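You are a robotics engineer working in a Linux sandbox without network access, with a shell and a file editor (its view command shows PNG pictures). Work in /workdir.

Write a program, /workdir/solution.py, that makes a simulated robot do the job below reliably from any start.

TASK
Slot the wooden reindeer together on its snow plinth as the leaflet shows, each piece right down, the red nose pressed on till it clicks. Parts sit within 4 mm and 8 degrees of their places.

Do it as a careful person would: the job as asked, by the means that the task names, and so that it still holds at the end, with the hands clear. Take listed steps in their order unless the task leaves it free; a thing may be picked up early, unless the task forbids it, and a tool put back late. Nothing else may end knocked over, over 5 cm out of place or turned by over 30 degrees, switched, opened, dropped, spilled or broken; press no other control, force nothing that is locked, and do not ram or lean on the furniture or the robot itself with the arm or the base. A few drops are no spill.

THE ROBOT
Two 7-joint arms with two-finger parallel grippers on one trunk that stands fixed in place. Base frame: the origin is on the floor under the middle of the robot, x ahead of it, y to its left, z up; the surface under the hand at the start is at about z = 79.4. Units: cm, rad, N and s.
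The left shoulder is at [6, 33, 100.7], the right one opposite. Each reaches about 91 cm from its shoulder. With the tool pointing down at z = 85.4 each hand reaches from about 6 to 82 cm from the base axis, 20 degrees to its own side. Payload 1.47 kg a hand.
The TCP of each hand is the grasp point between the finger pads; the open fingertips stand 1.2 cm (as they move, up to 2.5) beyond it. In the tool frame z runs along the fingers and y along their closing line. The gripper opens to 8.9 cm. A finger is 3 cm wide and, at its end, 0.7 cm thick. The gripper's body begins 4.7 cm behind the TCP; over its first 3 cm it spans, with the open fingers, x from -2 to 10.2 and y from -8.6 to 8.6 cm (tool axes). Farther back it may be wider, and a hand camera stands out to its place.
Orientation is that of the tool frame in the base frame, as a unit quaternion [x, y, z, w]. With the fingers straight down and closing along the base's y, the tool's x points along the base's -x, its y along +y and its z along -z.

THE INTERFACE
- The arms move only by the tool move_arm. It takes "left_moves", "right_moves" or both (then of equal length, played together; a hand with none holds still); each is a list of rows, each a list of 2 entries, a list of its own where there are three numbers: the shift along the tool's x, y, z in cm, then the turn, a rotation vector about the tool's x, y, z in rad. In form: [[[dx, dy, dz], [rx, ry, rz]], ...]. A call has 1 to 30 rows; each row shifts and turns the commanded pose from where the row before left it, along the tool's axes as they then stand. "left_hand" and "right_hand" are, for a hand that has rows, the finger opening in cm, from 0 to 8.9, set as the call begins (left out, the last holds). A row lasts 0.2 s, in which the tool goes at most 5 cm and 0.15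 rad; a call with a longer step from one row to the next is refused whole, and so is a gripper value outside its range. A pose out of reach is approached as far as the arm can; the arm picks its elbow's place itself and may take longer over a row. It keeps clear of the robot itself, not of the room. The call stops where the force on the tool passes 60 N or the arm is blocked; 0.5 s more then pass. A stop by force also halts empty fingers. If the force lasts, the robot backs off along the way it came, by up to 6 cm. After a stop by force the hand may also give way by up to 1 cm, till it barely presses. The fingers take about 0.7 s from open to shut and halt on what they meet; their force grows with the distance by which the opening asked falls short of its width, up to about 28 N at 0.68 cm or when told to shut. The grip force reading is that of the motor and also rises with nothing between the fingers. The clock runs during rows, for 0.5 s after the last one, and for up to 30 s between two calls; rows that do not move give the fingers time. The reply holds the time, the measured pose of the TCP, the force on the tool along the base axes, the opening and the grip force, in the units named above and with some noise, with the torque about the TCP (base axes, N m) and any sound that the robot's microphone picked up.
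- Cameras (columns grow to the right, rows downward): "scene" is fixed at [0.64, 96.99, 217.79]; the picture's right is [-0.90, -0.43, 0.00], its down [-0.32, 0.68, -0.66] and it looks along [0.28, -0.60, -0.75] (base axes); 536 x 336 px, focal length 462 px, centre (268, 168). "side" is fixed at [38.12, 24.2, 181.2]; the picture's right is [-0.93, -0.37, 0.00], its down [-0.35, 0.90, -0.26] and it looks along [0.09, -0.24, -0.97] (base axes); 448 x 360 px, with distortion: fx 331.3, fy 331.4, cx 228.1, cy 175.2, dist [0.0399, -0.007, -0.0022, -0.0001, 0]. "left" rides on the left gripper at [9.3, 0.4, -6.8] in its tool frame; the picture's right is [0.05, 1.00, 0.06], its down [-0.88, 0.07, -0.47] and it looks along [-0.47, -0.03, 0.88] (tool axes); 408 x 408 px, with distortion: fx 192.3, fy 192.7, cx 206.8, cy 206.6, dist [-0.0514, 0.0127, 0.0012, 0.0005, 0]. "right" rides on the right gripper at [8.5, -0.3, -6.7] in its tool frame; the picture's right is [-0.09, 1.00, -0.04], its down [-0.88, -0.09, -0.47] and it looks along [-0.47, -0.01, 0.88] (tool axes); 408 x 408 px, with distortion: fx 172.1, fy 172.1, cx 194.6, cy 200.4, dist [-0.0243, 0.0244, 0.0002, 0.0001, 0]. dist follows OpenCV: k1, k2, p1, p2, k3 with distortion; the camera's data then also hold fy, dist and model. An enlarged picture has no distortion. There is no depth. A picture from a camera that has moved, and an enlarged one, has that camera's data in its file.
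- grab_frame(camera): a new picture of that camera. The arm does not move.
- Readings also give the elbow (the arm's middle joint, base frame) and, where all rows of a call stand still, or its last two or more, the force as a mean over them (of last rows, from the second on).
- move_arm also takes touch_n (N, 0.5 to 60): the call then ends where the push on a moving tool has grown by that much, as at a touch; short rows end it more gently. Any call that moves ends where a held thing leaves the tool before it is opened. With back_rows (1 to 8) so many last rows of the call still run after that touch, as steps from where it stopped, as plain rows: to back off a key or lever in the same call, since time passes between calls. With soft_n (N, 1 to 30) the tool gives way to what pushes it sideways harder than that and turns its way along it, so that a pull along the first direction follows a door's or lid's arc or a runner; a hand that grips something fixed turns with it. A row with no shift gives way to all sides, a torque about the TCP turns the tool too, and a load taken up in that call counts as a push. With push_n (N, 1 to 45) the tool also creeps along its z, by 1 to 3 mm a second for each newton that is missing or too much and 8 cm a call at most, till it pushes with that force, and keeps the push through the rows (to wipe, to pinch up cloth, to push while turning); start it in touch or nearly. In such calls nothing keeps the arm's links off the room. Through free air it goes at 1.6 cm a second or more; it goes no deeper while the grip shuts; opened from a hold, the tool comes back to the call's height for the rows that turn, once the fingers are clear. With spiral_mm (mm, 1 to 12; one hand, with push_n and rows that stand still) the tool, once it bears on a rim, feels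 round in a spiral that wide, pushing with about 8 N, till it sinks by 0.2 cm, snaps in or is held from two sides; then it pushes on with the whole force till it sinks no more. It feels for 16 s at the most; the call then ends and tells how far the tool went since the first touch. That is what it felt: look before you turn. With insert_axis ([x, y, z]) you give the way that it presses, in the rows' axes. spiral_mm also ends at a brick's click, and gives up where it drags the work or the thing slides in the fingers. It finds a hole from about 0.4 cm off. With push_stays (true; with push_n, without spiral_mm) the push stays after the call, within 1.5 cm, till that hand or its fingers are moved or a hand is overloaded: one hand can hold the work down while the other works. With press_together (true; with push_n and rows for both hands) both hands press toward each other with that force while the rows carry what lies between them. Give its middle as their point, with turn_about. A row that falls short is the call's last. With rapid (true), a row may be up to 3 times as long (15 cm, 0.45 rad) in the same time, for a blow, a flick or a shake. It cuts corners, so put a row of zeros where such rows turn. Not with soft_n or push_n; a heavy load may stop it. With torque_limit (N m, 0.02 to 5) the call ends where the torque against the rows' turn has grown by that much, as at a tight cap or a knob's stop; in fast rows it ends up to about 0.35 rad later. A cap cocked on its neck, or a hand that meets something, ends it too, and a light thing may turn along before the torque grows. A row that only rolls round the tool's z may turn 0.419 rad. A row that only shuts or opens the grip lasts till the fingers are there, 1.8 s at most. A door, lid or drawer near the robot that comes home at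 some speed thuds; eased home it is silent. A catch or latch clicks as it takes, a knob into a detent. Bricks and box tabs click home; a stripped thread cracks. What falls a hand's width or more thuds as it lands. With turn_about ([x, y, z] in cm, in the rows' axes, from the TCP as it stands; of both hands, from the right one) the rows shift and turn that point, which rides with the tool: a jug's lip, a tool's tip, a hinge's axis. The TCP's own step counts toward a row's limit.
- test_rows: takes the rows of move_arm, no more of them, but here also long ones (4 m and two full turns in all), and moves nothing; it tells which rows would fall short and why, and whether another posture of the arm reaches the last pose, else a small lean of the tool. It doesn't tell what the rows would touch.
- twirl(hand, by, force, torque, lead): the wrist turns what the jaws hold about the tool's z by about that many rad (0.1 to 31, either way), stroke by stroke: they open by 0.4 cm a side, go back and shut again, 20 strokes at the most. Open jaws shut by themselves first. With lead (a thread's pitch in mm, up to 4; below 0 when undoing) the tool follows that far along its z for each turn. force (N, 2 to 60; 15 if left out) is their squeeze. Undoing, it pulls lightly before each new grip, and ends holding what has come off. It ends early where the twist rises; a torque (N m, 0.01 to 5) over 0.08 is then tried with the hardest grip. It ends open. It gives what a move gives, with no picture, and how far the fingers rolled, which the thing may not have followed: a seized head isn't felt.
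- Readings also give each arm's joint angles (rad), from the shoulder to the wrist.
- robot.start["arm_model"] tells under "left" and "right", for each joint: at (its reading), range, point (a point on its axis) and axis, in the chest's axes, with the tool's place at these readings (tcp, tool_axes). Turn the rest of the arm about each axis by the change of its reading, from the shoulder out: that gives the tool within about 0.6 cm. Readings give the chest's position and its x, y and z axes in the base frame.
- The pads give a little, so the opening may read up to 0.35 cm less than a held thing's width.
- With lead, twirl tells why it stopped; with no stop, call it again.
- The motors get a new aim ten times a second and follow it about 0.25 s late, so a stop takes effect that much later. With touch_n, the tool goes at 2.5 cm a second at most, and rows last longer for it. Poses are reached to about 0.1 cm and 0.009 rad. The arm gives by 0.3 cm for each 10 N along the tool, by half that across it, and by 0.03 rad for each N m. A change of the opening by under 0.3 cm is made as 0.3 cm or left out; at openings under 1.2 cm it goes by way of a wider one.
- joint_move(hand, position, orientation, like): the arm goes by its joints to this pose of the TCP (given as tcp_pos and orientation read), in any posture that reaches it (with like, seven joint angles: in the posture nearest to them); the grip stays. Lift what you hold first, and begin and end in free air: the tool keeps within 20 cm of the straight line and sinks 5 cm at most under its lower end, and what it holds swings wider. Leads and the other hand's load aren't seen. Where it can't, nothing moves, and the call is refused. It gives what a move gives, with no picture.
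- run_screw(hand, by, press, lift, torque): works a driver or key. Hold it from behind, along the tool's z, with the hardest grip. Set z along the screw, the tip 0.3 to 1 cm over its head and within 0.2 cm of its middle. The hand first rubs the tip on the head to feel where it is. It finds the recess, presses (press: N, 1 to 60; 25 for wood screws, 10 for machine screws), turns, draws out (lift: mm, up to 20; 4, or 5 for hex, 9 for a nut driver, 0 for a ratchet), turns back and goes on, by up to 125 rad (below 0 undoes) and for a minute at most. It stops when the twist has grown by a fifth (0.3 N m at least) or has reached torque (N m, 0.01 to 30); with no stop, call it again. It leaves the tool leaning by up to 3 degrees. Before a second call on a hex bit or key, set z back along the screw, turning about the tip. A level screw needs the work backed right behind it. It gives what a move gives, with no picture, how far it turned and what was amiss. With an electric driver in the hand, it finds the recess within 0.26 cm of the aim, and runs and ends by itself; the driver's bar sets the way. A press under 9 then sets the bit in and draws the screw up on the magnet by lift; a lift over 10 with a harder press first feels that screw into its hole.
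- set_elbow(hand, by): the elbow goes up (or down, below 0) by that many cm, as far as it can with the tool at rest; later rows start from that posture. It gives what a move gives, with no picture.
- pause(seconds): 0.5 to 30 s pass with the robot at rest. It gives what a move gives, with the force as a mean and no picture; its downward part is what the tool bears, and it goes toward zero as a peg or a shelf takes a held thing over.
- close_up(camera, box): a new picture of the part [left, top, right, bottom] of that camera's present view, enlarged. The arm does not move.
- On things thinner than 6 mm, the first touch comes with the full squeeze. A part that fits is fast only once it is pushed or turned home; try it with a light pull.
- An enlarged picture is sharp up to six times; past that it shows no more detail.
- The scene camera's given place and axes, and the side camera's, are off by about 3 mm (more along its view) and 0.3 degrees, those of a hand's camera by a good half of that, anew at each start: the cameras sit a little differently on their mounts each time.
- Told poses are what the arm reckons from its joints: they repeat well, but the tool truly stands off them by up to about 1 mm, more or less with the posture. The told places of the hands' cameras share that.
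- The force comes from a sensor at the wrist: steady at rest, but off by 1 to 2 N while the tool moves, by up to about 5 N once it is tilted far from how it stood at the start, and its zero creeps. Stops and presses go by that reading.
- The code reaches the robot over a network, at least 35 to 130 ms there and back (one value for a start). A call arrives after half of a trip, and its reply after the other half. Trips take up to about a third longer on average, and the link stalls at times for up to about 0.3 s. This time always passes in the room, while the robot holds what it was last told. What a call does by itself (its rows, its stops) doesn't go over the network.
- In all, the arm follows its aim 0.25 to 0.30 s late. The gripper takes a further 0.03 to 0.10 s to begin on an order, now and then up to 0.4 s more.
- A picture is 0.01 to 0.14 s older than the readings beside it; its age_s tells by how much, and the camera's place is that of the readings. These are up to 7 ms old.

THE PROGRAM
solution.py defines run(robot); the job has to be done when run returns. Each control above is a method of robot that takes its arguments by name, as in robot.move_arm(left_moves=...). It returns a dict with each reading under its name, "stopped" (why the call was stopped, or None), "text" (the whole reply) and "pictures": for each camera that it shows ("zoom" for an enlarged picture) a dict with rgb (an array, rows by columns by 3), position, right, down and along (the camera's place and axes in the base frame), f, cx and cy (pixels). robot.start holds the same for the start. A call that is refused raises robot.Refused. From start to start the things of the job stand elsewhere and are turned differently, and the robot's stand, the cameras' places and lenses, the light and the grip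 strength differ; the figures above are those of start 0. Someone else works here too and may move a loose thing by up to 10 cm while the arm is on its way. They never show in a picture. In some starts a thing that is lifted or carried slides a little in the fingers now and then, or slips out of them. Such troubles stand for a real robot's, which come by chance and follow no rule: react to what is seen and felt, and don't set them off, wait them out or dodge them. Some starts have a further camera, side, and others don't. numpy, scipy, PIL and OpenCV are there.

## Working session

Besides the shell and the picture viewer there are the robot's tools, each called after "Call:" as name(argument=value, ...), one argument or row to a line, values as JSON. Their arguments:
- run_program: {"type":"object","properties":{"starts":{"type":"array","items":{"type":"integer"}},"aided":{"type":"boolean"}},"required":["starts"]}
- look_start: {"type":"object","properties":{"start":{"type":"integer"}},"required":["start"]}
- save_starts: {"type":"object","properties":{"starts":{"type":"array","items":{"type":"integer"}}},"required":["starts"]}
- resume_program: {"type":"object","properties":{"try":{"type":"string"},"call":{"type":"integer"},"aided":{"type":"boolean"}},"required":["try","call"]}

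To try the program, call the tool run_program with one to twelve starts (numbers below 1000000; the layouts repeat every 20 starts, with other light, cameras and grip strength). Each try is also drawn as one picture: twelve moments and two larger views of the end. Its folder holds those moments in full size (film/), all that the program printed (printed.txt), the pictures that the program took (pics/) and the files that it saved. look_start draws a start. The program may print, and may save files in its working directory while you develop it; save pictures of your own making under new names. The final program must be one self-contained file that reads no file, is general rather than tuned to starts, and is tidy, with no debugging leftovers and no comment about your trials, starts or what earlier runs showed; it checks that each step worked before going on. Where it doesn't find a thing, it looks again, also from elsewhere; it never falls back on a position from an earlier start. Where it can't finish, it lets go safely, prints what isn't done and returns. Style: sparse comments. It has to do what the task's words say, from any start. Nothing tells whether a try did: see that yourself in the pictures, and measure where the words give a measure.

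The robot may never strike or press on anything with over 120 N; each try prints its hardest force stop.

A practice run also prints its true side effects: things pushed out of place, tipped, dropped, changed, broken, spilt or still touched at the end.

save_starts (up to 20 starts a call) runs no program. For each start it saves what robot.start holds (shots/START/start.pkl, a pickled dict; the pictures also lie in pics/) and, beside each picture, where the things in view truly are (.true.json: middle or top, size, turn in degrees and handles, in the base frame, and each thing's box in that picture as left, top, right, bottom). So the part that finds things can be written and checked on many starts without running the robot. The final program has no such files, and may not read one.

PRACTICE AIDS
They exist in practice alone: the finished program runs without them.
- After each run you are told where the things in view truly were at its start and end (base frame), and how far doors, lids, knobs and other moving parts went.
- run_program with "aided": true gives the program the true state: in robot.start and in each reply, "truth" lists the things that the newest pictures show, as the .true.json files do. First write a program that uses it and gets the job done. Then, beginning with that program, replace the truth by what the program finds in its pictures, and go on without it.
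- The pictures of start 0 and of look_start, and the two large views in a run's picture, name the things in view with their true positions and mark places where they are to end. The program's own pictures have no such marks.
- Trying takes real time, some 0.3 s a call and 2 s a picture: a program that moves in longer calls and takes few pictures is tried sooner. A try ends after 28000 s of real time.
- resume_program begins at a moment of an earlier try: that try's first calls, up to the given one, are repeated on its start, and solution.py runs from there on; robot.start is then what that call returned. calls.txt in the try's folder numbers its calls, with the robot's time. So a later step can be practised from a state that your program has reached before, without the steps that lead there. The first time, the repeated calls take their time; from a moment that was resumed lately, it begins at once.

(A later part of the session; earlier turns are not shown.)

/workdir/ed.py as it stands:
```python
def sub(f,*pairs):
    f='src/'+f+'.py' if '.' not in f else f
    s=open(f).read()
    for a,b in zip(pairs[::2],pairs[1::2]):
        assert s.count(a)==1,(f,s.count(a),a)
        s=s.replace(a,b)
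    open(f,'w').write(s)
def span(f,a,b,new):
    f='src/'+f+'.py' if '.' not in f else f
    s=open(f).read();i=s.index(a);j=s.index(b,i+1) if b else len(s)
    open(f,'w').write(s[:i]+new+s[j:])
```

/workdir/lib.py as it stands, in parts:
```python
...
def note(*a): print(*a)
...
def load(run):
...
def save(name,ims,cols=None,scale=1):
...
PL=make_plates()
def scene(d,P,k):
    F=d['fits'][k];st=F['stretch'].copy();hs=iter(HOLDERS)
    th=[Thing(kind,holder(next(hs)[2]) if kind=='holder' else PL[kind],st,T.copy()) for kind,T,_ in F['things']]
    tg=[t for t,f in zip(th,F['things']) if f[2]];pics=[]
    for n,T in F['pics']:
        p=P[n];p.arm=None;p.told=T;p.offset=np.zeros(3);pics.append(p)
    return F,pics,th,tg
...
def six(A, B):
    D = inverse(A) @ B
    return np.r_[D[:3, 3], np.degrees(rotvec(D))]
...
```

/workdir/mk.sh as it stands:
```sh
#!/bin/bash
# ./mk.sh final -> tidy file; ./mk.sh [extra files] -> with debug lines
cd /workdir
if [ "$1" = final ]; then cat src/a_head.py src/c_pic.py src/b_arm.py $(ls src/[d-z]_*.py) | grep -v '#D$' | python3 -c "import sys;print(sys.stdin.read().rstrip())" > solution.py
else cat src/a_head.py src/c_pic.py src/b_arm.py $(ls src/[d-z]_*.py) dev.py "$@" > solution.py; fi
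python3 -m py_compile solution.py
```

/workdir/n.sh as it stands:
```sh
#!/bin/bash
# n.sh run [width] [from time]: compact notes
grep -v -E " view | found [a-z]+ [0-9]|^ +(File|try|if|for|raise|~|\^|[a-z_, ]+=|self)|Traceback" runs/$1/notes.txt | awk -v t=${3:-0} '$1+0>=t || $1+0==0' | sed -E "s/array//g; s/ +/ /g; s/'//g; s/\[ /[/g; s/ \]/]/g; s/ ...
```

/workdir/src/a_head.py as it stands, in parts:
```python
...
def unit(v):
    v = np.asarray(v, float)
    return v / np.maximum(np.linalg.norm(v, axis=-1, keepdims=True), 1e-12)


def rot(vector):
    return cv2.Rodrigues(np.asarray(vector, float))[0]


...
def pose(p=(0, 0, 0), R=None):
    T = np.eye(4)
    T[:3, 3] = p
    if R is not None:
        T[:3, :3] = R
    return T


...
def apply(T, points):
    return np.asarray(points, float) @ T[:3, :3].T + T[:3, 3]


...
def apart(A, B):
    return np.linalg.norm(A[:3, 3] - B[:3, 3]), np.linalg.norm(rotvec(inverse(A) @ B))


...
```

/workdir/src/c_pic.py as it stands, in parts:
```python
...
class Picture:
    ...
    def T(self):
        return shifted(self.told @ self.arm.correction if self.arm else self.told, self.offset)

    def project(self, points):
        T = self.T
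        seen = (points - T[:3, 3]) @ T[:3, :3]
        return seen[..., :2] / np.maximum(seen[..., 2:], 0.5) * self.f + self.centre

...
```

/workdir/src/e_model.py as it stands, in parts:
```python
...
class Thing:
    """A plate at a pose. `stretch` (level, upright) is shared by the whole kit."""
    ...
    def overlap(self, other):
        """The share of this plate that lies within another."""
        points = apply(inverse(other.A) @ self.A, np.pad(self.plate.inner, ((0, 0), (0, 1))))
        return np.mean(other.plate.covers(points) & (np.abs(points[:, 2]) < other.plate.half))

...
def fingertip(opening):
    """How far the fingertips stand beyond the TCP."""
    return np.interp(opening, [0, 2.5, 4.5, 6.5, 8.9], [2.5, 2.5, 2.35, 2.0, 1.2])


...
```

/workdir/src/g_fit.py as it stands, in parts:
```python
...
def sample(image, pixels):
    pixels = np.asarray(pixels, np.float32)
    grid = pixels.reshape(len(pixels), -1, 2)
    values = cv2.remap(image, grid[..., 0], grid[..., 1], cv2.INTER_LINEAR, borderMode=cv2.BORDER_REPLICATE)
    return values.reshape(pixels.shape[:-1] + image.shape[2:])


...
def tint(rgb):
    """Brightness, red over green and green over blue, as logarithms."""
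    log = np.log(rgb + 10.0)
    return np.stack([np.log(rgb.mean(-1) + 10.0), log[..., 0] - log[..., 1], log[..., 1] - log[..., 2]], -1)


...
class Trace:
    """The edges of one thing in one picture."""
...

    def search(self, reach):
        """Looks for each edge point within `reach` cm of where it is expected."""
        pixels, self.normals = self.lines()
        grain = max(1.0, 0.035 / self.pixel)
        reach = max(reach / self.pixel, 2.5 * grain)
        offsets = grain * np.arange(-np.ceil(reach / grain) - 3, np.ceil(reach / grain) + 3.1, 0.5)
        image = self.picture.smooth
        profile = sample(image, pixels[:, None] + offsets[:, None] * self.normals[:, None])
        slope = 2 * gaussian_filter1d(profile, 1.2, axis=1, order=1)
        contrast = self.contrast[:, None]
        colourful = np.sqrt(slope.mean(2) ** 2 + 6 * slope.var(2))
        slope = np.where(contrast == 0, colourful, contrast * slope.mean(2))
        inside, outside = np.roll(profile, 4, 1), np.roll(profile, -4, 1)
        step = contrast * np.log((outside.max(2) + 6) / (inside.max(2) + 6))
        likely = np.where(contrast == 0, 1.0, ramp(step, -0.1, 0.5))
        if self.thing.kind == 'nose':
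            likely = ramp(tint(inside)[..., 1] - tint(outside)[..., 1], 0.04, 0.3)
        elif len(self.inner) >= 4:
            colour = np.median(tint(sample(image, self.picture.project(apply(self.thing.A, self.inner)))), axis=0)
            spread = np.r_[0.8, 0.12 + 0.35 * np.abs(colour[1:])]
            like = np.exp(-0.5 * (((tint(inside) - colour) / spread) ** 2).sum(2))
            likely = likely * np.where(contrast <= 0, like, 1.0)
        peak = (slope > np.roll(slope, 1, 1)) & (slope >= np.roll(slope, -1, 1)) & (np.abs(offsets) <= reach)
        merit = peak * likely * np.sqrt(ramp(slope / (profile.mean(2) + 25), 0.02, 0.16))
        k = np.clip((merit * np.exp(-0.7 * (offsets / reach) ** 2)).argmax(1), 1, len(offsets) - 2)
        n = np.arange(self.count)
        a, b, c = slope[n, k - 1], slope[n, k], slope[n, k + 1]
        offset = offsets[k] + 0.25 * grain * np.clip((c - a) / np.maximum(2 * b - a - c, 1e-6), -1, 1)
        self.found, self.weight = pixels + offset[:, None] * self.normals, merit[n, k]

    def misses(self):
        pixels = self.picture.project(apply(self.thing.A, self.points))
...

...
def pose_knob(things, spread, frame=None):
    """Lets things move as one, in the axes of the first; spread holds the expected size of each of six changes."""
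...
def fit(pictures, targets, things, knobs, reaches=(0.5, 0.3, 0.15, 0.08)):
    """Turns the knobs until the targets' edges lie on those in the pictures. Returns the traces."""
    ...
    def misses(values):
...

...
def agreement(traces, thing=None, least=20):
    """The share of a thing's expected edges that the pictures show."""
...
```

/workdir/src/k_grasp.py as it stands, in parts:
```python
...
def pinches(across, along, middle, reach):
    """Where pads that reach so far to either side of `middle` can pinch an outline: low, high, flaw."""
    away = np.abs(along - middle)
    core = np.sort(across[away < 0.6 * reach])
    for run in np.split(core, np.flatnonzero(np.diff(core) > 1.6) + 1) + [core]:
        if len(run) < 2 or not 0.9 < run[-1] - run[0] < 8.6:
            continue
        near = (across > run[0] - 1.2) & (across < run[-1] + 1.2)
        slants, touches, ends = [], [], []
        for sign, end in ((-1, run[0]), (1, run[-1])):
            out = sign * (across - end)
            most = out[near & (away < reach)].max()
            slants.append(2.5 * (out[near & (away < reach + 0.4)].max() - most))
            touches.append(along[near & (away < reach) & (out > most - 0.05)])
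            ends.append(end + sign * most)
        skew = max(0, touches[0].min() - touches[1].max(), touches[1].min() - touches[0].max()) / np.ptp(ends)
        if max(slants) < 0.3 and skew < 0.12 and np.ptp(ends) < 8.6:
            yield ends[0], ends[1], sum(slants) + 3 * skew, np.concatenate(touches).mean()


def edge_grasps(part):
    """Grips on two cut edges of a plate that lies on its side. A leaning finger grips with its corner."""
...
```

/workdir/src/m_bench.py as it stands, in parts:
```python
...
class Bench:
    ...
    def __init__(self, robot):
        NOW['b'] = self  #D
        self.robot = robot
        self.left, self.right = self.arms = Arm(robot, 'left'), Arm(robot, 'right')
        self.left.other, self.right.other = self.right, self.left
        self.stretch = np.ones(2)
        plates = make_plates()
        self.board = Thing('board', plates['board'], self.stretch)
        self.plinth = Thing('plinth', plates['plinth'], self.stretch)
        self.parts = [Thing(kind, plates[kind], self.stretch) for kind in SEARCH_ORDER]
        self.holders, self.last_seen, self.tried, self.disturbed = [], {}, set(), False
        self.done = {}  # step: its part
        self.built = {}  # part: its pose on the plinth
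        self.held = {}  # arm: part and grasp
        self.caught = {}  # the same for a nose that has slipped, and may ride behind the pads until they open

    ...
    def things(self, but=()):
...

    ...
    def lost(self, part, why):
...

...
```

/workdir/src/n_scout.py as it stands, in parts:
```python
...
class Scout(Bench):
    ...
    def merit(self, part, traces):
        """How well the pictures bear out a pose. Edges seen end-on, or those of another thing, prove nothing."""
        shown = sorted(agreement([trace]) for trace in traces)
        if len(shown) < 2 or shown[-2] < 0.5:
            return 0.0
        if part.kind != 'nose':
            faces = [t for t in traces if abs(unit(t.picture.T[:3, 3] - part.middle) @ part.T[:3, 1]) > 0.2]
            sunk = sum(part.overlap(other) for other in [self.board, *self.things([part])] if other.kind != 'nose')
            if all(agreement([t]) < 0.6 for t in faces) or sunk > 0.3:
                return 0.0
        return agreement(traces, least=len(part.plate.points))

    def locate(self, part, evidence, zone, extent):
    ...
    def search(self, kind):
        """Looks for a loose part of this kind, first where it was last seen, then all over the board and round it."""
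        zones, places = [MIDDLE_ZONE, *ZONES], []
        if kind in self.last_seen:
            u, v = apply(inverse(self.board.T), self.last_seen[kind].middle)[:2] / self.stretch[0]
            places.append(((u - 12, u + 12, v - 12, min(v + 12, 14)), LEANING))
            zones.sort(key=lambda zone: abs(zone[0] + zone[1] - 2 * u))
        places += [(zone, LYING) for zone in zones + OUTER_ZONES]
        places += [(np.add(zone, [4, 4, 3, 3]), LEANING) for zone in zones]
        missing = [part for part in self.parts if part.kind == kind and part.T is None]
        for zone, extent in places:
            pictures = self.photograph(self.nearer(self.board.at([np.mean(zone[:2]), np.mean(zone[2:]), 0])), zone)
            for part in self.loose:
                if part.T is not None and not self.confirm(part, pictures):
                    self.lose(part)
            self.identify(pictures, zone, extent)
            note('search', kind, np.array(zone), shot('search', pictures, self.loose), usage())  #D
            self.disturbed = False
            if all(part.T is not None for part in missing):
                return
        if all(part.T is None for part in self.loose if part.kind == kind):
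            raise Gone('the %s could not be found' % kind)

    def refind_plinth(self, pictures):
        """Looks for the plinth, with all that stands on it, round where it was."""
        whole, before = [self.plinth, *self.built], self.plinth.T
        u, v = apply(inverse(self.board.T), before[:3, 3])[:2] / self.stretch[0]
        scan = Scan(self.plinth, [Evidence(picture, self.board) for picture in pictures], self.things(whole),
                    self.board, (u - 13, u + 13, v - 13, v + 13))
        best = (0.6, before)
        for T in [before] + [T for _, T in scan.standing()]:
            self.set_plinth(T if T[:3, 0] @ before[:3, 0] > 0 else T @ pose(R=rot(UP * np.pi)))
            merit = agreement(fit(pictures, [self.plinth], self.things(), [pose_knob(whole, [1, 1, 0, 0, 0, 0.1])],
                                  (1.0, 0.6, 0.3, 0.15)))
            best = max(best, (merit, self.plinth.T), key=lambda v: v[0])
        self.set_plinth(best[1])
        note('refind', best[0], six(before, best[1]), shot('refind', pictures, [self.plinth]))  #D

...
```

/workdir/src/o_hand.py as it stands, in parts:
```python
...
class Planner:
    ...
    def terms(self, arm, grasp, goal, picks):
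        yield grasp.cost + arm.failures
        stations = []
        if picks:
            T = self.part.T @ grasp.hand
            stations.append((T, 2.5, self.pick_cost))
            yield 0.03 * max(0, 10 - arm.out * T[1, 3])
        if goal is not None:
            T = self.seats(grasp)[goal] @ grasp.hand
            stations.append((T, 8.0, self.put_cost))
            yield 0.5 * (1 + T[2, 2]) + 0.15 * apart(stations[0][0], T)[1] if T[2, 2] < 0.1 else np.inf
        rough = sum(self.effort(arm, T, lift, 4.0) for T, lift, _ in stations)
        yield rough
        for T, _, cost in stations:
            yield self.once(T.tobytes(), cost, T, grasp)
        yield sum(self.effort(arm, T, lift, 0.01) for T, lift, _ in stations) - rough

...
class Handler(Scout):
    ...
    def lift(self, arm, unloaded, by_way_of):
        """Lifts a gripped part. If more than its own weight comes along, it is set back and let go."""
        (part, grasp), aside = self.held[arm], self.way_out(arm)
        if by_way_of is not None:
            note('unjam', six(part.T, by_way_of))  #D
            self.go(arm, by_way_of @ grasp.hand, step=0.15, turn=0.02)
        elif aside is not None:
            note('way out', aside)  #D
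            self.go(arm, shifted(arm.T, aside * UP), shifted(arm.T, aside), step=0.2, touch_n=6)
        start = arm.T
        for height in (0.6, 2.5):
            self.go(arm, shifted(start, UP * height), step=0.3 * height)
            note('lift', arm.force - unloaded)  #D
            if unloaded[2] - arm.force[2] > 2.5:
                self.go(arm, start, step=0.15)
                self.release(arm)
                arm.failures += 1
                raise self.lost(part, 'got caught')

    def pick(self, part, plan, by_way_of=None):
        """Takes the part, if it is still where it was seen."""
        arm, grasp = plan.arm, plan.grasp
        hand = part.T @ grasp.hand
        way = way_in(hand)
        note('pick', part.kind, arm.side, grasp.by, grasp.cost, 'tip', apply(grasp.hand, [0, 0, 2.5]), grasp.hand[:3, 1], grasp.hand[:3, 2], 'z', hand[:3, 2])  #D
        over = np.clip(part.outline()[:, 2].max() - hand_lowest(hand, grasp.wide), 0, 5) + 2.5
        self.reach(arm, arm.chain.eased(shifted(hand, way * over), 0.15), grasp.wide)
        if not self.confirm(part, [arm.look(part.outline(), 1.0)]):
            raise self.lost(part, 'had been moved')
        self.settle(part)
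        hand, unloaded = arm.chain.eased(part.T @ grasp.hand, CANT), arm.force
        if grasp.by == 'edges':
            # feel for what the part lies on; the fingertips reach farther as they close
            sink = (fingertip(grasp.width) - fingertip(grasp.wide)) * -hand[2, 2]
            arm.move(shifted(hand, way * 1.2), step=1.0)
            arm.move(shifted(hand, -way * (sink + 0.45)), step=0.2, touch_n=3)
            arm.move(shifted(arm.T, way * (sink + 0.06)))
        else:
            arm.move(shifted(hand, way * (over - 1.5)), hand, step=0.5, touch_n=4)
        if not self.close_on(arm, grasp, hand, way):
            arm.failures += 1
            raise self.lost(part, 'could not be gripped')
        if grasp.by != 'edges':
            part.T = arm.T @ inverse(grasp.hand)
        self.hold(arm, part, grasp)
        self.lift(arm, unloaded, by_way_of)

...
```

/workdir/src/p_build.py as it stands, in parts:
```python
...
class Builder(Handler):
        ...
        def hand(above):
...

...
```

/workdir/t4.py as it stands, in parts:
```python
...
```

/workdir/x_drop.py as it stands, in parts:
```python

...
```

```bash
cd /workdir && export OMP_NUM_THREADS=1 OPENBLAS_NUM_THREADS=1 && cat > t22.py <<'E'
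from lib import *
ims=[]
for kind in('legs','rib','tail','saddle','ears','antlers','body'):
    pl=PL[kind];t=Thing(kind,pl,np.ones(2),pose(R=rot([np.pi/2,0,0])));G=edge_grasps(t)
    S=26;o=pl.low[:2]-.8;size=((pl.high[:2]+.8-o)*S).astype(int)
    im=np.full((size[1],size[0],3),255,np.uint8);px=lambda p:tuple(np.round((np.array(p)-o)*S).astype(int))
    cv2.fillPoly(im,[np.round((v-o)*S).astype(np.int32) for v in pl.loops],(210,190,160))
    for g in G[::2]:
        y,z=g.hand[:3,1],g.hand[:3,2];lean=np.sqrt(max(0,1-z[1]**2));c=apply(g.hand,[0,0,fingertip(g.width)-.35])[::2]
        if lean>.1: c=c-unit(z[::2])*1.2*abs(z[1]);cv2.line(im,px(c-y[::2]*g.width/2),px(c+y[::2]*g.width/2),(0,0,200),1)
    print(kind,len(G),sum(abs(g.hand[1,2])<.99 for g in G),end='; ');ims.append(im[::-1].copy())
save('v/a.png',ims,5);print()
E
python3 t22.py; python3 - <<'E'
from ed import *
sub('k_grasp',"slants.append(2.5 * (out[near & (away < reach + 0.4)].max() - most))","slants.append(2.5 * (out[(out < most + 1.8) & (away < reach + 0.4)].max() - most))")
sub('m_bench',"""        self.done = {}  # step: its part
""","""        self.misses, self.mirages = [], []  # grasps that did not hold, and places where a part turned out not to be
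        self.done = {}  # step: its part
""")
sub('o_hand',"""        yield grasp.cost + arm.failures
""","""        missed = sum(part is self.part and np.linalg.norm(grasp.hand[:3, 3] - at) < 1 for part, at in self.bench.misses)
        yield grasp.cost + arm.failures + 2 * missed
""","""            raise self.lost(part, 'had been moved')""","""            self.mirages.append(part.middle)
            raise self.lost(part, 'had been moved')""","""            arm.failures += 1
            raise self.lost(part, 'could not be gripped')""","""            arm.failures += 1
            self.misses.append((part, grasp.hand[:3, 3]))
            raise self.lost(part, 'could not be gripped')""")
span('n_scout',"        if part.kind != 'nose':\n            faces =","        return agreement(traces, least=len","""        if part.kind != 'nose':
            faces = [t for t in traces if abs(unit(t.picture.T[:3, 3] - part.middle) @ part.T[:3, 1]) > 0.2]
            sunk = sum(part.overlap(other) for other in [self.board, *self.things([part])] if other.kind != 'nose')
            refuted = sum(np.linalg.norm(part.middle - place) < 0.5 for place in self.mirages)
            if all(agreement([t]) < 0.6 or t.miscoloured() for t in faces) or sunk > 0.2 or refuted > 2:
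                return 0.0
""")
sub('g_fit',"""            colour = np.median(tint(sample(image, self.picture.project(apply(self.thing.A, self.inner)))), axis=0)
""","""            colour = self.colour()
""","""    def search(self, reach):
""","""    def colour(self):
        return np.median(tint(sample(self.picture.smooth, self.picture.project(apply(self.thing.A, self.inner)))), 0)

    def miscoloured(self):
        \"\"\"Of all the plates only the saddle is red.\"\"\"
        if len(self.inner) < 4:
            return False
        _, red, yellow = self.colour()
        return (red - abs(yellow) > 0.3) != (self.thing.kind == 'saddle')

    def search(self, reach):
""")
sub('n_scout',"""            for part in self.loose:
                if part.T is not None and not self.confirm""","""            self.track_board(pictures)
            for part in self.loose:
                if part.T is not None and not self.confirm""","""    def refind_plinth(self, pictures):
""","""    def track_board(self, pictures):
        \"\"\"Follows the board by its holders, if it has been nudged.\"\"\"
        before = self.board.T
        put, spread = pose_knob([self.board, *self.holders], [0.5, 0.5, 0, 0, 0, 0.01])
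        traces = fit(pictures, self.holders, self.things(), [(put, spread)], (0.8, 0.5, 0.3, 0.15))
        note('board', agreement(traces, least=500), six(before, self.board.T))  #D
        if agreement(traces, least=500) < 0.6 or apart(before, self.board.T)[0] < 0.3:
            put(np.zeros(6))

    def refind_plinth(self, pictures):
""")
E
python3 t22.py; ./mk.sh x_drop.py && awk 'length>120' src/*.py | grep -v '#D$'
```

```text
legs 1824 1512; rib 1260 928; tail 540 424; saddle 1410 1032; ears 736 608; antlers 1808 1464; body 1538 1296; 
legs 1628 1408; rib 1252 920; tail 540 424; saddle 1410 1032; ears 664 560; antlers 1194 1000; body 1320 1176; 
```

View /workdir/v/a.png

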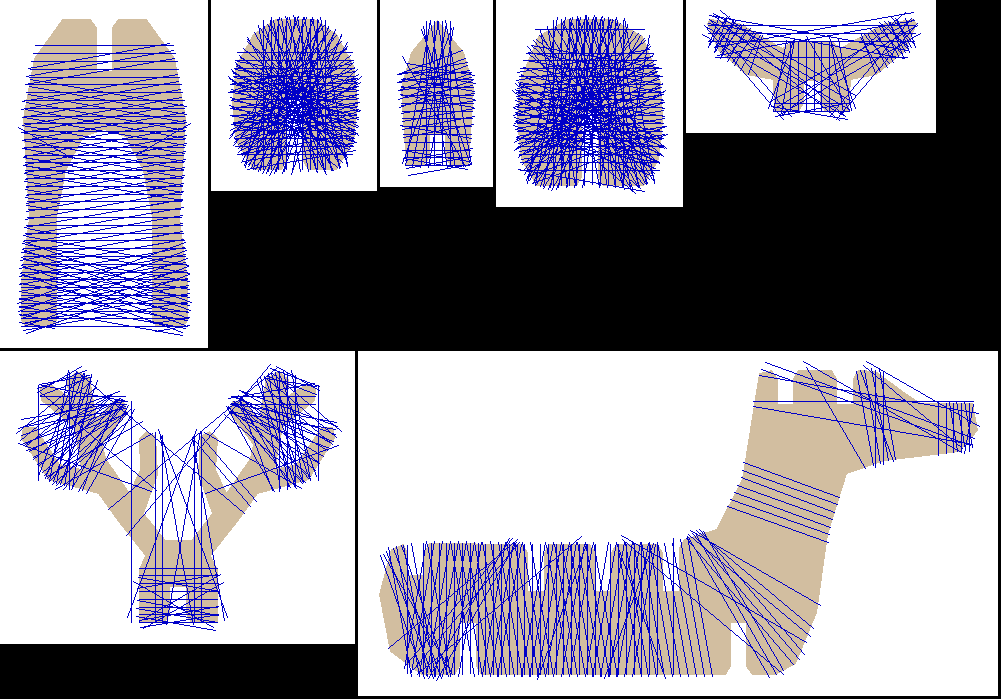

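```bash
cd /workdir && export OMP_NUM_THREADS=1 OPENBLAS_NUM_THREADS=1 && cat > t23.py <<'E'
from t4 import *
S=[];O=[];K=[]
for run in [r[5:] for g in('03[5-9]*','04*','05[89]*') for r in sorted(glob.glob('runs/'+g))]:
    try: d,P=load(run)
    except Exception: continue
    for k,F in enumerate(d['fits']):
        if F['tag']!='survey': continue
        F,pics,th,tg=scene(d,P,k);board=Thing('board',PL['board'],F['stretch'],th[0].T)
        for s in th[10:]:
            if s.kind=='nose': continue
            tr=[t for t in(Trace(p,s,th) for p in pics[-6:]) if len(t.inner)>3 and abs(unit(t.picture.T[:3,3]-s.middle)@s.T[:3,1])>0.2]
            r=[t.colour()[1]-abs(t.colour()[2]) for t in tr]
            if r: (S if s.kind=='saddle' else O).append(min(r) if s.kind=='saddle' else max(r))
            K.append((round(float(sum(s.overlap(t) for t in th+[board] if t is not s and t.kind!='nose')),2),s.kind))
print(len(S),np.sort(S)[:8],np.sort(O)[-8:],sorted(K)[-8:])
E
timeout 570 python3 t23.py
```

```text
95 [0.325 0.328 0.349 0.395 0.407 0.437 0.472 0.494] [0.076 0.092 0.093 0.097 0.106 0.108 0.111 0.127] [(0.0, 'tail'), (0.0, 'tail'), (0.0, 'tail'), (0.0, 'tail'), (0.0, 'tail'), (0.0, 'tail'), (0.0, 'tail'), (0.01, 'antlers')]
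```

```bash
cd /workdir && python3 - <<'E'
from ed import *
sub('g_fit',"red - abs(yellow) > 0.3","red - abs(yellow) > 0.2")
sub('n_scout',"""            if all(agreement([t]) < 0.6 or t.miscoloured() for t in faces) or sunk > 0.2 or refuted > 2:
""","""            allowed = 0.3 if part.T[2, 2] > 0.99 else 0.15  # an upright part may stand in a holder
            if all(agreement([t]) < 0.6 or t.miscoloured() for t in faces) or sunk > allowed or refuted > 2:
""")
E
./mk.sh x_drop.py && awk 'length>120' src/*.py | grep -v '#D$'
```

```text
(no output)
```

Call:
run_program(
  starts=[426,430,439,442,445,448],
  aided=true,
)

```text
start 426: the program ran to its end; ended at 1574 s after 680 calls; force stops 2, the hardest at 84 N; side effects: none; picture: runs/061_start426/film.png
truly, at the start (base frame, cm): pair of legs middle [71.6, 18.0, 71.6], turned -17.0 degrees; pair of legs middle [66.9, 10.4, 71.6], turned 175.0 degrees; reindeer rib middle [65.3, 23.7, 68.8], turned 55.0 degrees; reindeer rib middle [59.0, 14.8, 68.8], turned 55.0 degrees; red saddle middle [55.1, 24.2, 69.1], turned 55.0 degrees; white tail middle [30.3, -7.0, 68.7], turned 62.0 degrees; pair of ears middle [26.7, -17.1, 67.7], turned 66.0 degrees; pair of antlers middle [35.2, -17.6, 70.6], turned 55.0 degrees; reindeer body middle [44.4, -24.0, 71.5], turned -124.0 degrees; red nose middle [31.2, -1.4, 66.9], turned 3.0 degrees; reindeer leaflet middle [65.4, -20.4, 77.6], turned -124.0 degrees; snow plinth middle [52.0, -1.5, 66.9], turned -125.0 degrees; reindeer board middle [48.1, 0.1, 66.3], turned -125.0 degrees; beeswax candle middle [44.0, -50.5, 70.2], turned -172.0 degrees
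truly, at the end (base frame, cm): pair of legs middle [47.4, 11.5, 71.3], turned 146.0 degrees; pair of legs middle [40.8, 2.3, 72.1], turned 145.0 degrees; reindeer rib middle [62.6, 20.9, 68.8], turned 56.0 degrees; reindeer rib middle [56.5, 11.9, 68.8], turned 56.0 degrees; red saddle middle [52.6, 21.5, 69.1], turned 56.0 degrees; white tail middle [28.1, -10.5, 68.7], turned 63.0 degrees; pair of ears middle [24.8, -20.6, 67.7], turned 67.0 degrees; pair of antlers middle [33.3, -20.7, 70.6], turned 56.0 degrees; reindeer body middle [45.3, 8.6, 73.3], turned -126.0 degrees; red nose middle [29.0, -4.7, 66.9], turned 4.0 degrees; beeswax candle middle [44.0, -50.5, 70.2], turned -172.0 degrees; brass candle cup middle [37.1, -49.7, 67.7], turned -179.0 degrees; brass candle cup middle [38.2, -56.2, 67.7], turned -128.0 degrees; beeswax candle middle [44.4, -60.2, 70.2], turned -95.0 degrees; beeswax candle middle [49.6, -59.1, 70.2], turned -141.0 degrees; brass candle cup middle [22.9, -57.4, 67.7], turned -105.0 degrees
Trying again: the legs slipped out of the fingers.
Trying again: the body and the seat could not both be seen.
Trying again: the legs could not be seen in place.
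Trying again: the body and the seat could not both be seen.
Trying again: the legs could not be seen in place.
Trying again: the body and the seat could not both be seen.
Trying again: the hind legs did not sit right.
Trying again: the hind legs and the seat could not both be seen.
Not done: body, nose, front rib, hind rib, saddle, tail, ears, antlers (the hind legs and the seat could not both be seen).

start 430: the program ran to its end; ended at 1114 s after 689 calls; force stops 0; side effects: none; picture: runs/061_start430/film.png
truly, at the start (base frame, cm): pair of legs middle [55.7, 19.8, 79.4], turned 31.0 degrees; pair of legs middle [55.5, 11.0, 79.4], turned 3.0 degrees; reindeer rib middle [46.6, 20.4, 76.7], turned 90.0 degrees; reindeer rib middle [44.4, 9.9, 76.7], turned 98.0 degrees; red saddle middle [37.6, 14.7, 76.9], turned 90.0 degrees; white tail middle [36.7, -25.0, 76.6], turned 90.0 degrees; pair of ears middle [38.3, -38.1, 75.6], turned 83.0 degrees; pair of antlers middle [43.4, -32.3, 78.4], turned 93.0 degrees; reindeer body middle [55.6, -32.9, 79.4], turned -90.0 degrees; red nose middle [37.5, -19.0, 74.8], turned -90.0 degrees; reindeer board middle [46.2, -9.9, 74.2], turned -90.0 degrees; snow plinth middle [50.4, -8.9, 74.8], turned -90.0 degrees; reindeer leaflet middle [77.5, -9.7, 86.1], turned -94.0 degrees
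truly, at the end (base frame, cm): pair of legs middle [50.5, -4.0, 80.0], turned 0.0 degrees; pair of legs middle [50.5, -13.9, 80.0], turned 0.0 degrees; reindeer rib middle [50.5, -6.5, 84.8], turned 0.0 degrees; reindeer rib middle [50.5, -11.4, 84.8], turned -180.0 degrees; red saddle middle [50.5, -9.0, 85.0], turned -179.0 degrees; white tail middle [50.4, -2.1, 86.6], turned -180.0 degrees; pair of ears middle [50.5, -15.7, 91.8], turned 0.0 degrees; pair of antlers middle [50.5, -17.9, 94.4], turned 180.0 degrees; reindeer body middle [50.5, -11.7, 87.1], turned -90.0 degrees; red nose middle [50.5, -21.8, 92.1], turned -90.0 degrees; reindeer board middle [46.2, -9.9, 74.2], turned -90.0 degrees; snow plinth middle [50.5, -8.9, 74.8], turned -90.0 degrees; brass candle cup middle [56.7, -65.3, 75.6], turned -136.0 degrees
Trying again: the body could not be seen in place.
Trying again: the rib slipped out of the fingers.
Trying again: the saddle slipped out of the fingers.
Trying again: the saddle slipped out of the fingers.
Trying again: the antlers slipped out of the fingers.
The reindeer is built.

start 439: the program ran to its end; ended at 1402 s after 715 calls; force stops 0; side effects: deer ears was dropped, not set down; picture: runs/061_start439/film.png
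truly, at the start (base frame, cm): pair of legs middle [61.5, 34.5, 82.2], turned -9.0 degrees; pair of legs middle [64.1, 21.1, 82.2], turned 6.0 degrees; reindeer rib middle [52.6, 30.6, 79.2], turned 100.0 degrees; reindeer rib middle [52.6, 19.1, 79.2], turned 109.0 degrees; red saddle middle [44.6, 23.3, 79.5], turned 100.0 degrees; white tail middle [50.5, -16.5, 79.1], turned 100.0 degrees; pair of ears middle [51.5, -30.7, 78.1], turned 99.0 degrees; pair of antlers middle [59.0, -22.8, 81.2], turned 96.0 degrees; reindeer body middle [70.8, -21.0, 82.2], turned -80.0 degrees; red nose middle [56.1, -11.7, 77.2], turned 133.0 degrees; reindeer board middle [57.4, 0.3, 76.5], turned -80.0 degrees; snow plinth middle [61.4, 2.0, 77.2], turned -80.0 degrees
truly, at the end (base frame, cm): pair of legs middle [60.7, 6.9, 82.8], turned 10.0 degrees; pair of legs middle [62.5, -2.9, 82.8], turned 10.0 degrees; reindeer rib middle [62.0, -0.4, 88.1], turned -170.0 degrees; reindeer rib middle [61.2, 4.5, 88.1], turned 10.0 degrees; red saddle middle [61.6, 2.0, 88.4], turned 11.0 degrees; white tail middle [60.4, 8.8, 90.1], turned 10.0 degrees; pair of ears middle [68.3, -2.8, 78.0], turned -170.0 degrees; pair of antlers middle [59.2, -22.8, 81.2], turned 96.0 degrees; reindeer body middle [62.1, -0.8, 90.7], turned -80.0 degrees; red nose middle [63.9, -10.7, 96.2], turned 134.0 degrees
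Trying again: the legs slipped out of the fingers.
Trying again: the body slipped out of the fingers.
Trying again: the rib could not be seen in place.
Trying again: the ears slipped out of the fingers.
Trying again: the ears could not be seen in place.
Trying again: the ears offered no grasp.
Trying again: the ears offered no grasp.
Trying again: the ears offered no grasp.
Trying again: the ears offered no grasp.
Trying again: the ears offered no grasp.
Not done: ears, antlers (the ears offered no grasp).

start 442: the program ran to its end; ended at 1230 s after 724 calls; force stops 0; side effects: none; picture: runs/061_start442/film.png
truly, at the start (base frame, cm): pair of legs middle [72.4, 18.8, 74.2], turned 69.0 degrees; pair of legs middle [68.0, 9.9, 74.2], turned 154.0 degrees; reindeer rib middle [62.4, 22.6, 71.5], turned 75.0 degrees; reindeer rib middle [59.7, 12.1, 71.5], turned 75.0 degrees; red saddle middle [54.1, 19.0, 71.8], turned 80.0 degrees; white tail middle [42.2, -17.1, 71.4], turned 75.0 degrees; pair of ears middle [36.3, -29.3, 70.5], turned 75.0 degrees; pair of antlers middle [50.4, -26.0, 73.2], turned 77.0 degrees; reindeer body middle [57.8, -29.0, 74.2], turned -105.0 degrees; red nose middle [40.9, -7.3, 69.7], turned -27.0 degrees; snow plinth middle [58.8, -5.5, 69.7], turned -105.0 degrees; reindeer board middle [54.6, -5.3, 69.1], turned -105.0 degrees; reindeer leaflet middle [82.5, -3.1, 80.5], turned -104.0 degrees
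truly, at the end (base frame, cm): pair of legs middle [60.2, -1.0, 74.7], turned -15.0 degrees; pair of legs middle [57.7, -10.1, 74.7], turned 165.0 degrees; reindeer rib middle [59.5, -3.3, 79.4], turned 166.0 degrees; reindeer rib middle [58.3, -7.9, 79.4], turned 165.0 degrees; red saddle middle [58.9, -5.6, 79.7], turned 165.0 degrees; white tail middle [60.6, 0.7, 81.2], turned 165.0 degrees; pair of ears middle [57.3, -11.8, 86.4], turned 165.0 degrees; pair of antlers middle [56.7, -13.8, 88.9], turned -15.0 degrees; reindeer body middle [58.2, -8.2, 81.7], turned -105.0 degrees; red nose middle [55.8, -17.4, 86.7], turned -29.0 degrees; brass candle cup middle [57.5, -53.4, 70.3], turned -126.0 degrees; brass candle cup middle [53.4, -62.9, 70.3], turned -75.0 degrees; brass candle cup middle [64.3, -55.7, 70.3], turned -95.0 degrees
Trying again: the legs could not be seen in place.
Trying again: the body slipped out of the fingers.
Trying again: the body slipped out of the fingers.
Trying again: the body slipped out of the fingers.
Trying again: the antlers had been moved.
Trying again: the left hand did not get to where it was needed.
The reindeer is built.

start 445: the program ran to its end; ended at 944 s after 481 calls; force stops 0; side effects: deer rib on the floor; picture: runs/061_start445/film.png
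truly, at the start (base frame, cm): pair of legs middle [54.5, 25.0, 88.5], turned -98.0 degrees; pair of legs middle [52.8, 12.6, 88.5], turned 132.0 degrees; reindeer rib middle [43.8, 26.8, 85.5], turned 81.0 degrees; reindeer rib middle [41.7, 15.9, 85.5], turned 81.0 degrees; red saddle middle [35.6, 22.0, 85.8], turned 81.0 degrees; white tail middle [28.6, -17.8, 85.4], turned 81.0 degrees; pair of ears middle [26.6, -31.1, 84.4], turned 81.0 degrees; pair of antlers middle [38.5, -25.3, 87.4], turned 98.0 degrees; reindeer body middle [46.5, -28.6, 88.4], turned -99.0 degrees; red nose middle [25.3, -12.8, 83.5], turned -179.0 degrees; snow plinth middle [44.9, -3.7, 83.5], turned -99.0 degrees; reindeer board middle [40.4, -4.0, 82.8], turned -99.0 degrees; reindeer leaflet middle [69.4, -4.4, 95.3], turned -91.0 degrees
truly, at the end (base frame, cm): pair of legs middle [45.7, 1.2, 89.1], turned -9.0 degrees; pair of legs middle [44.1, -8.7, 89.1], turned 171.0 degrees; reindeer rib middle [72.1, 148.4, 0.8], turned -136.0 degrees; reindeer rib middle [44.5, -6.2, 94.3], turned -9.0 degrees; red saddle middle [35.6, 22.0, 85.8], turned 82.0 degrees; white tail middle [28.7, -17.8, 85.4], turned 82.0 degrees; pair of ears middle [26.7, -31.1, 84.4], turned 82.0 degrees; pair of antlers middle [42.6, -24.4, 83.6], turned 99.0 degrees; reindeer body middle [44.5, -6.6, 96.8], turned -99.0 degrees; red nose middle [42.9, -16.6, 102.3], turned -172.0 degrees; brass candle cup middle [50.4, -60.4, 84.2], turned -140.0 degrees; brass candle cup middle [56.6, -59.8, 84.2], turned -128.0 degrees; snow plinth middle [44.9, -3.8, 83.5], turned -99.0 degrees; reindeer board middle [40.5, -4.0, 82.8], turned -98.0 degrees; beeswax candle middle [64.0, -58.5, 86.9], turned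 -99.0 degrees
Trying again: the hind legs did not sit right.
Trying again: the body slipped out of the fingers.
Trying again: the rib slipped out of the fingers.
Not done: hind rib, saddle, tail, ears, antlers (the rib could not be found).

start 448: the program ran to its end; ended at 1133 s after 690 calls; force stops 0; side effects: none; picture: runs/061_start448/film.png
truly, at the start (base frame, cm): pair of legs middle [67.0, 29.2, 90.4], turned -158.0 degrees; pair of legs middle [66.4, 15.2, 90.4], turned -36.0 degrees; reindeer rib middle [54.3, 27.9, 87.4], turned 95.0 degrees; reindeer rib middle [56.8, 15.2, 87.4], turned 90.0 degrees; red saddle middle [47.2, 21.4, 87.7], turned 90.0 degrees; white tail middle [45.9, -21.1, 87.3], turned 90.0 degrees; pair of ears middle [43.9, -37.0, 86.2], turned 90.0 degrees; pair of antlers middle [55.4, -29.3, 89.3], turned 90.0 degrees; reindeer body middle [66.0, -29.8, 90.4], turned -90.0 degrees; red nose middle [43.0, -7.0, 85.3], turned 129.0 degrees; reindeer board middle [56.1, -5.0, 84.7], turned -90.0 degrees; snow plinth middle [60.7, -4.0, 85.3], turned -90.0 degrees
truly, at the end (base frame, cm): pair of legs middle [60.7, -9.3, 91.0], turned 180.0 degrees; pair of legs middle [60.8, 1.2, 91.0], turned 180.0 degrees; reindeer rib middle [60.8, -1.4, 96.4], turned 179.0 degrees; reindeer rib middle [60.8, -6.7, 96.4], turned 180.0 degrees; red saddle middle [60.8, -4.1, 96.7], turned 180.0 degrees; white tail middle [60.8, 3.2, 98.4], turned 179.0 degrees; pair of ears middle [60.7, -11.2, 104.2], turned 0.0 degrees; pair of antlers middle [60.7, -13.6, 107.1], turned -1.0 degrees; reindeer body middle [60.8, -7.0, 99.0], turned -90.0 degrees; red nose middle [60.7, -17.7, 104.6], turned 129.0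 degrees
Trying again: the legs slipped out of the fingers.
Trying again: the right hand did not get to where it was needed.
Trying again: the legs slipped out of the fingers.
Trying again: the rib could not be seen in place.
The reindeer is built.
```

```bash
cd /workdir && ./n.sh 061_start426 200 | awk '/pick body/{f=1} f' | grep -v " confirm " | head -24; ./n.sh 061_start426 220 | grep -E "unjam|passed|DROP|PLINTH" | head -14;  for s in 442 448; do echo == $s; ./n.sh 061_start$s 230 | grep -B7 "did not get" | cut -c1-210; done
```

```text
 265.4 pick body right faces .57 tip [2.57 0 2.05] [. 1. .] [.25 0 -.97] z [-.14 -.21 -.97]
 276.4 grip .58 .55 [-.3 .8 .] [.05 -.03 -.]
 277.8 lift [.1 .1 -.8]
 279.0 lift [-.1 .2 -.7]
 283.4 DROP body
 287.1 support #42 [165 .91 87 .94 359 .89 218 1.0] [[.1  -.07 -.04 -.14 .14 .19] [.06 -.02 -.03 -.12 -.03 -.03]] [.05 0 .04]
 287.1 piece body #43 .28 [. 0 0 0 0 -.] 29 [45 .44 191 .25] true [2.84 3.95 4.93] 36
 315.4 support #44 [168 .92 87 .92 320 .92 289 .91] [[.02 -.05 -.03 -.12 .08 .01] [.  -.01 -.03 -.16 -.02 -.15]] [.02 .01 .02]
 315.4 piece body #45 .43 [. 0 . 0 0 -.] 65 [115 .37 295 .45] true [2.84 3.94 4.93] 36
 342.7 support #46 [166 .93 88 .92 278 .81 211 .96] [[-.01 -.06 -.04 -.1  .19 .02] [0  -.01 -.02 -.1  -.05 -.1]] [.06 -.02 .04]
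 342.7 piece body #47 .3 [0 0 . 0 0 -.] 38 [91 .3 271 .3] true [2.86 3.95 5.01] 36
 342.7 crowded left
 369.6 support #48 [170 .91 87 .91 283 .86 302 .95] [[.03 -.04 -.02 -.05 .07 -.04] [.01 -.02 -.02 -.24 -.05 -.15]] [.01 .02 .01]
 369.6 piece body #49 .27 [0 0 . 0 0 -.] 15 [127 .24 280 .28] true [2.86 3.94 5.01] 36
 369.6 TROUBLE the body and the seat could not both be seen
 369.6 put down body [. . 1.] [-.14 -.2  -.97]
 369.6 crowded right
 391.2 PLINTH MOVED 122 right move_arm [-5.3 10. .]
 393.1 PLINTH MOVED 123 right move_arm [-3. -2. .]
 393.1 travel short right 2.39 .03 [.24 1.09 .92 1.37 -.82 1.39 .29] [.41 .94 .57 1.46 -.53 1.16 .16]
 394.8 ! right move_arm [-.4 -.2 2.] stops so far: 1 the hardest at 76 N | row 5 right hand: the force on the tool passed its limit at 76 N the readings are from after the stop; the commanded pose is 
 396.2 PLINTH MOVED 125 right move_arm [.6 1. .]
 398.5 PLINTH MOVED 127 right move_arm [-.9 -1.3 .]
 398.5 DROP body
 155.0 DROP legs
 283.4 DROP body
 391.2 PLINTH MOVED 122 right move_arm [-5.3 10. .]
 393.1 PLINTH MOVED 123 right move_arm [-3. -2. .]
 394.8 ! right move_arm [-.4 -.2 2.] stops so far: 1 the hardest at 76 N | row 5 right hand: the force on the tool passed its limit at 76 N the readings are from after the stop; the commanded pose is now the measured one
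 396.2 PLINTH MOVED 125 right move_arm [.6 1. .]
 398.5 PLINTH MOVED 127 right move_arm [-.9 -1.3 .]
 398.5 DROP body
 402.8 PLINTH MOVED 130 right move_arm [-.9 -1.3 .]
 402.8 ! right move_arm [-.6 1.8 2.6] stops so far: 2 the hardest at 84 N | row 5 right hand: the force on the tool passed its limit at 84 N the readings are from after the stop; the commanded pose is now the measured on
 884.9 DROP body
 889.1 PLINTH MOVED 223 left move_arm [.9 1.2 .]
== 442
1101.2 test left left hand would fall short: row 1 2 row 1: joint 7 at its end 1 is at the shoulder; short by 9.2 cm and 2.583 rad; another posture of the arm reaches the last pose
1102.3 refused it found no way there; nothing moved
1104.3 refused it found no way there; nothing moved
1105.6 test left left hand would fall short: row 1 2 row 1: joint 7 at its end 1 is at the shoulder; short by 10.4 cm and 2.845 rad; another posture of the arm reaches the last pose
1105.6 sweep left -2.29 [1.57 .3 -1.5 1.92 1.25 1.5 3.06] [.37 .74 .7 1.08 -.64 1.23 -2.38]
1105.6 refused it found no way there; nothing moved
1105.6 travel failed left [1.57 .3 -1.5 1.92 1.25 1.5 3.06] [.38 .77 .68 1.08 -.63 1.22 -2.38]
1105.6 TROUBLE the left hand did not get to where it was needed
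== 448
 255.1 DROP legs
 258.1 refused it found no way there; nothing moved
 260.2 refused it found no way there; nothing moved
 263.7 test right right hand would fall short: row 1 2 row 1: joint 3 7 at its end 1 is at the shoulder; short by 9.2 cm and 2.915 rad; another posture of the arm reaches the last pose
 263.7 refused it found no way there; nothing moved
 264.9 refused it found no way there; nothing moved
 264.9 travel failed right [-2.85 .1 3.06 1.94 1.2 1.31 3.06] [.13 .68 .76 1.04 -.47 1.49 -2.36]
 264.9 TROUBLE the right hand did not get to where it was needed
```

```bash
cd /workdir && cat x_snag.py | head -20; awk '$2>1085 && $2<1112' runs/061_start442/calls.txt | cut -c1-120; python3 - <<'E'
import pickle,numpy as np
np.set_printoptions(precision=2,suppress=True,linewidth=220)
for run,side,a,b in(('061_start442','left',1060,1125),('061_start448','right',245,285)):
  C=pickle.load(open(f'runs/{run}/log.pkl','rb'))['calls']
  for x in C:
    if x['side']==side and a<x['t']<b: print('%.1f'%x['t'],x['control'][:5],x['q'],x['T'][:3,3],x['T'][:3,2],x['T'][:3,0],x['width'])
E
./n.sh 061_start442 160 1040 | grep -v confirm | head -12; ./n.sh 061_start439 200 | grep -E "FOUND ears|DROP ears|LOST ears" | head -6
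```

```text
def _run(robot):
    b = Builder(robot); b.survey()
    nose = next(p for p in b.parts if p.kind == 'nose')
    def plant(kind, gap):
        thing = next(p for p in b.parts if p.kind == kind)
        hold = min(b.holders, key=lambda h: np.linalg.norm(h.middle - thing.middle))
        u = b.board.T[:3, 0] * np.sign((b.board.at(CLEARING) - hold.middle) @ b.board.T[:3, 0])
        spot = hold.T[:3, 3] + u * (hold.plate.high[0] + NOSE_RADIUS + gap) * b.stretch[0]
        planner = Planner(b, nose, None); tall = planner.others[planner.others[:, 2] > b.level + 1.5]
        grasps = [g for g in planner.grasps if abs((nose.T @ g.hand)[:3, 1] @ u) < 0.15 and room(shifted(nose.T @ g.hand, spot - nose.T[:3, 3]), g.width, u, tall) > 0.4
                  and ((nose.T @ g.hand)[:3, 3] - nose.middle) @ u > 0.7]
        plan = first(planner.plans(grasps, [b.nearer(spot)], puts=False)); arm = plan.arm
        b.pick(nose, plan)
        T = shifted(arm.T, spot - nose.T[:3, 3])
        b.reach(arm, shifted(T, 7 * u + 1.2 * UP)); b.go(arm, shifted(T, 0.15 * UP), step=0.3, touch_n=3); b.go(arm, shifted(arm.T, -0.2 * UP), step=0.1)
        b.release(arm); b.lose(nose); b.search('nose'); b.inspect_nose(nose, nose.middle)
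    try: plant('antlers', 1.2)
    except (AttributeError, Trouble): b.free_hands(); b.search('nose'); b.clear(nose); b.search('nose')
    note('TEST way out'); 
611 1087.3 s move_arm
612 1088.7 s move_arm
613 1089.9 s move_arm
614 1092.7 s move_arm
615 1092.8 s grab_frame
616 1094.1 s move_arm
617 1098.8 s joint_move
618 1099.8 s move_arm
619 1101.2 s move_arm
620 1101.3 s test_rows
621 1102.3 s move_arm
622 1104.3 s move_arm
623 1104.6 s test_rows
624 1105.6 s move_arm
625 1105.7 s test_rows
626 1106.0 s test_rows
1078.2 move_ [-1.    0.24  0.95  2.15  1.01  1.26  2.82] [50.75 16.92 97.28] [-0.05 -0.91 -0.41] [-0.95 -0.08  0.3 ] 2.59
1079.8 move_ [-0.91  0.29  0.97  2.2   1.07  1.13  2.81] [50.5  12.77 95.17] [-0.05 -0.91 -0.41] [-0.95 -0.09  0.31] 2.59
1083.6 move_ [-0.76  0.25  0.98  2.11  0.9   1.04  2.97] [51.02  8.75 96.16] [-0.1  -0.81 -0.58] [-0.97 -0.05  0.24] 2.59
1087.3 move_ [-0.64  0.39  1.    2.12  0.87  0.84  3.  ] [50.43  3.64 92.29] [-0.11 -0.8  -0.58] [-0.97 -0.04  0.25] 2.59
1088.7 move_ [-0.64  0.39  1.    2.12  0.88  0.83  2.99] [50.35  3.55 92.31] [-0.11 -0.8  -0.59] [-0.97 -0.05  0.25] 0.56
1101.2 move_ [-0.62  0.2   0.95  2.06  0.94  1.03  3.07] [50.35  3.59 98.99] [-0.11 -0.8  -0.59] [-0.97 -0.04  0.25] 0.56
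1102.3 move_ [-0.21  0.1   0.48  2.02  1.02  1.14  3.07] [ 50.37   3.61 101.38] [-0.11 -0.8  -0.59] [-0.97 -0.04  0.25] 0.56
1104.3 move_ [ 1.58  0.3  -1.5   1.92  1.25  1.5   3.06] [ 50.35   3.61 106.83] [-0.11 -0.8  -0.59] [-0.97 -0.04  0.25] 0.56
1112.8 move_ [ 2.04  0.15 -1.48  2.23  0.66  0.51  1.45] [50.62  1.69 95.21] [ 0.29 -0.38 -0.88] [ 0.25  0.92 -0.31] 0.56
1116.0 move_ [ 1.9   1.01 -1.53  1.97  1.08  1.08  3.06] [50.78  0.72 89.67] [ 0.25 -0.02 -0.97] [-0.97  0.07 -0.25] 0.56
1122.5 joint [-0.37  0.48  1.15  2.   -0.79  0.88 -2.02] [50.74  0.75 89.71] [ 0.24 -0.01 -0.97] [-0.97  0.07 -0.24] 0.56
1124.3 move_ [-0.16  0.67  0.86  2.03 -1.09  0.68 -1.8 ] [50.8   0.83 77.68] [ 0.25 -0.02 -0.97] [-0.97  0.07 -0.25] 0.56
247.0 move_ [-1.07  0.55  1.47  2.24  0.94  0.7   2.79] [49.16 -3.05 97.59] [-0.04  0.91 -0.41] [-1.    0.01  0.1 ] 2.6
248.2 move_ [-1.07  0.55  1.47  2.24  0.94  0.7   2.79] [49.16 -3.05 97.59] [-0.04  0.91 -0.41] [-1.    0.01  0.1 ] 0.59
254.0 move_ [-1.23  0.47  1.65  2.2   0.93  0.8   2.92] [ 49.2   -3.02 103.66] [-0.04  0.91 -0.41] [-1.    0.01  0.1 ] 0.59
255.1 move_ [-1.29  0.45  1.7   2.17  0.92  0.83  2.96] [ 49.22  -3.05 105.46] [-0.04  0.91 -0.41] [-1.    0.01  0.1 ] 0.59
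256.7 move_ [-1.4   0.39  1.81  2.13  0.94  0.91  3.02] [ 49.2   -3.07 109.05] [-0.03  0.91 -0.41] [-1.    0.01  0.1 ] 1.12
258.1 move_ [-1.4   0.39  1.81  2.13  0.94  0.91  3.02] [ 49.21  -3.07 109.05] [-0.03  0.91 -0.41] [-1.    0.01  0.1 ] 0.59
260.2 move_ [-2.85  0.1   3.07  1.94  1.2   1.31  3.06] [ 49.16  -3.07 117.62] [-0.03  0.92 -0.4 ] [-1.    0.01  0.09] 0.59
264.9 move_ [-2.85  0.1   3.06  1.94  1.2   1.31  3.06] [ 49.25  -3.19 118.07] [-0.03  0.92 -0.4 ] [-1.    0.    0.09] 0.59
266.3 move_ [-2.85  0.1   3.05  1.92  1.2   1.32  3.06] [ 49.21  -3.2  118.79] [-0.04  0.92 -0.39] [-1.   -0.01  0.08] 0.59
269.0 move_ [-2.84  0.11  3.04  1.91  1.2   1.33  3.06] [ 49.23  -3.23 119.29] [-0.03  0.92 -0.39] [-1.   -0.01  0.07] 0.59
271.6 move_ [-2.48 -0.05  2.68  2.24  1.37  1.21  2.6 ] [48.19 -4.4  99.34] [-0.03  0.92 -0.39] [-1.    0.    0.09] 0.59
273.8 move_ [-2.37 -0.26  2.54  2.26  1.52  1.27  2.39] [48.1  -4.3  91.18] [-0.03  0.92 -0.39] [-1.    0.    0.09] 0.59
276.8 move_ [-2.37 -0.31  2.54  2.26  1.55  1.3   2.34] [48.18 -4.44 89.34] [-0.03  0.92 -0.39] [-1.    0.    0.09] 0.59
278.8 move_ [-2.37 -0.31  2.54  2.26  1.55  1.3   2.34] [48.18 -4.44 89.35] [-0.03  0.92 -0.39] [-1.    0.    0.09] 1.28
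280.9 move_ [-2.4  -0.26  2.44  2.27  1.44  1.37  2.36] [48.37 -9.12 91.39] [-0.03  0.92 -0.39] [-1.    0.    0.09] 1.28
1065.9 grip 2.72 2.73 [.5 .6 1.] [.03 -.05 -.39]
1067.3 lift [.4 -.7 -.2]
1068.5 lift [.5 -.3 -.1]
1075.4 take left tip [-2.68 0 4.33] [-.25 0 -.97] [-4.59 -12.82 22.5] [-.04 .91 -.41]
1079.8 piece antlers #159 .93 [.01 -.39 .06 -12.98 -.09 -1.13] 13 [389 .93 186 .92] true [-.05 .13 .01] 60
1083.6 piece antlers #160 .92 [-.02 .03 -.02 .19 .04 .07] 0 [221 .91 183 .93] true [-.03 .1  .01] 60
1088.7 grip .56 .54 [3.8 -1.1 4.] [-.03 -.06 -.04]
1092.7 crowded left
1101.2 test left left hand would fall short: row 1 2 row 1: joint 7 at its end 1 is at the shoulder; short by 9.2 cm and 2.583 rad; another posture of the arm r
1102.3 refused it found no way there; nothing moved
1104.3 refused it found no way there; nothing moved
1105.6 test left left hand would fall short: row 1 2 row 1: joint 7 at its end 1 is at the shoulder; short by 10.4 cm and 2.845 rad; another posture of the arm 
 824.0 DROP ears
 826.2 LOST ears slipped out of the fingers [30.5 -15.37 11.14]
 857.5 FOUND ears .93 [26.18 -15.34 2.15] y [-.04 -1. .] z [-.74 .03 .67] true [.05 .2  .07] 48
 905.2 DROP ears
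 912.0 LOST ears slipped out of the fingers [6.77 .14 22.7]
 976.0 LOST ears could not be seen in place [6.71 .15 19.5]
```

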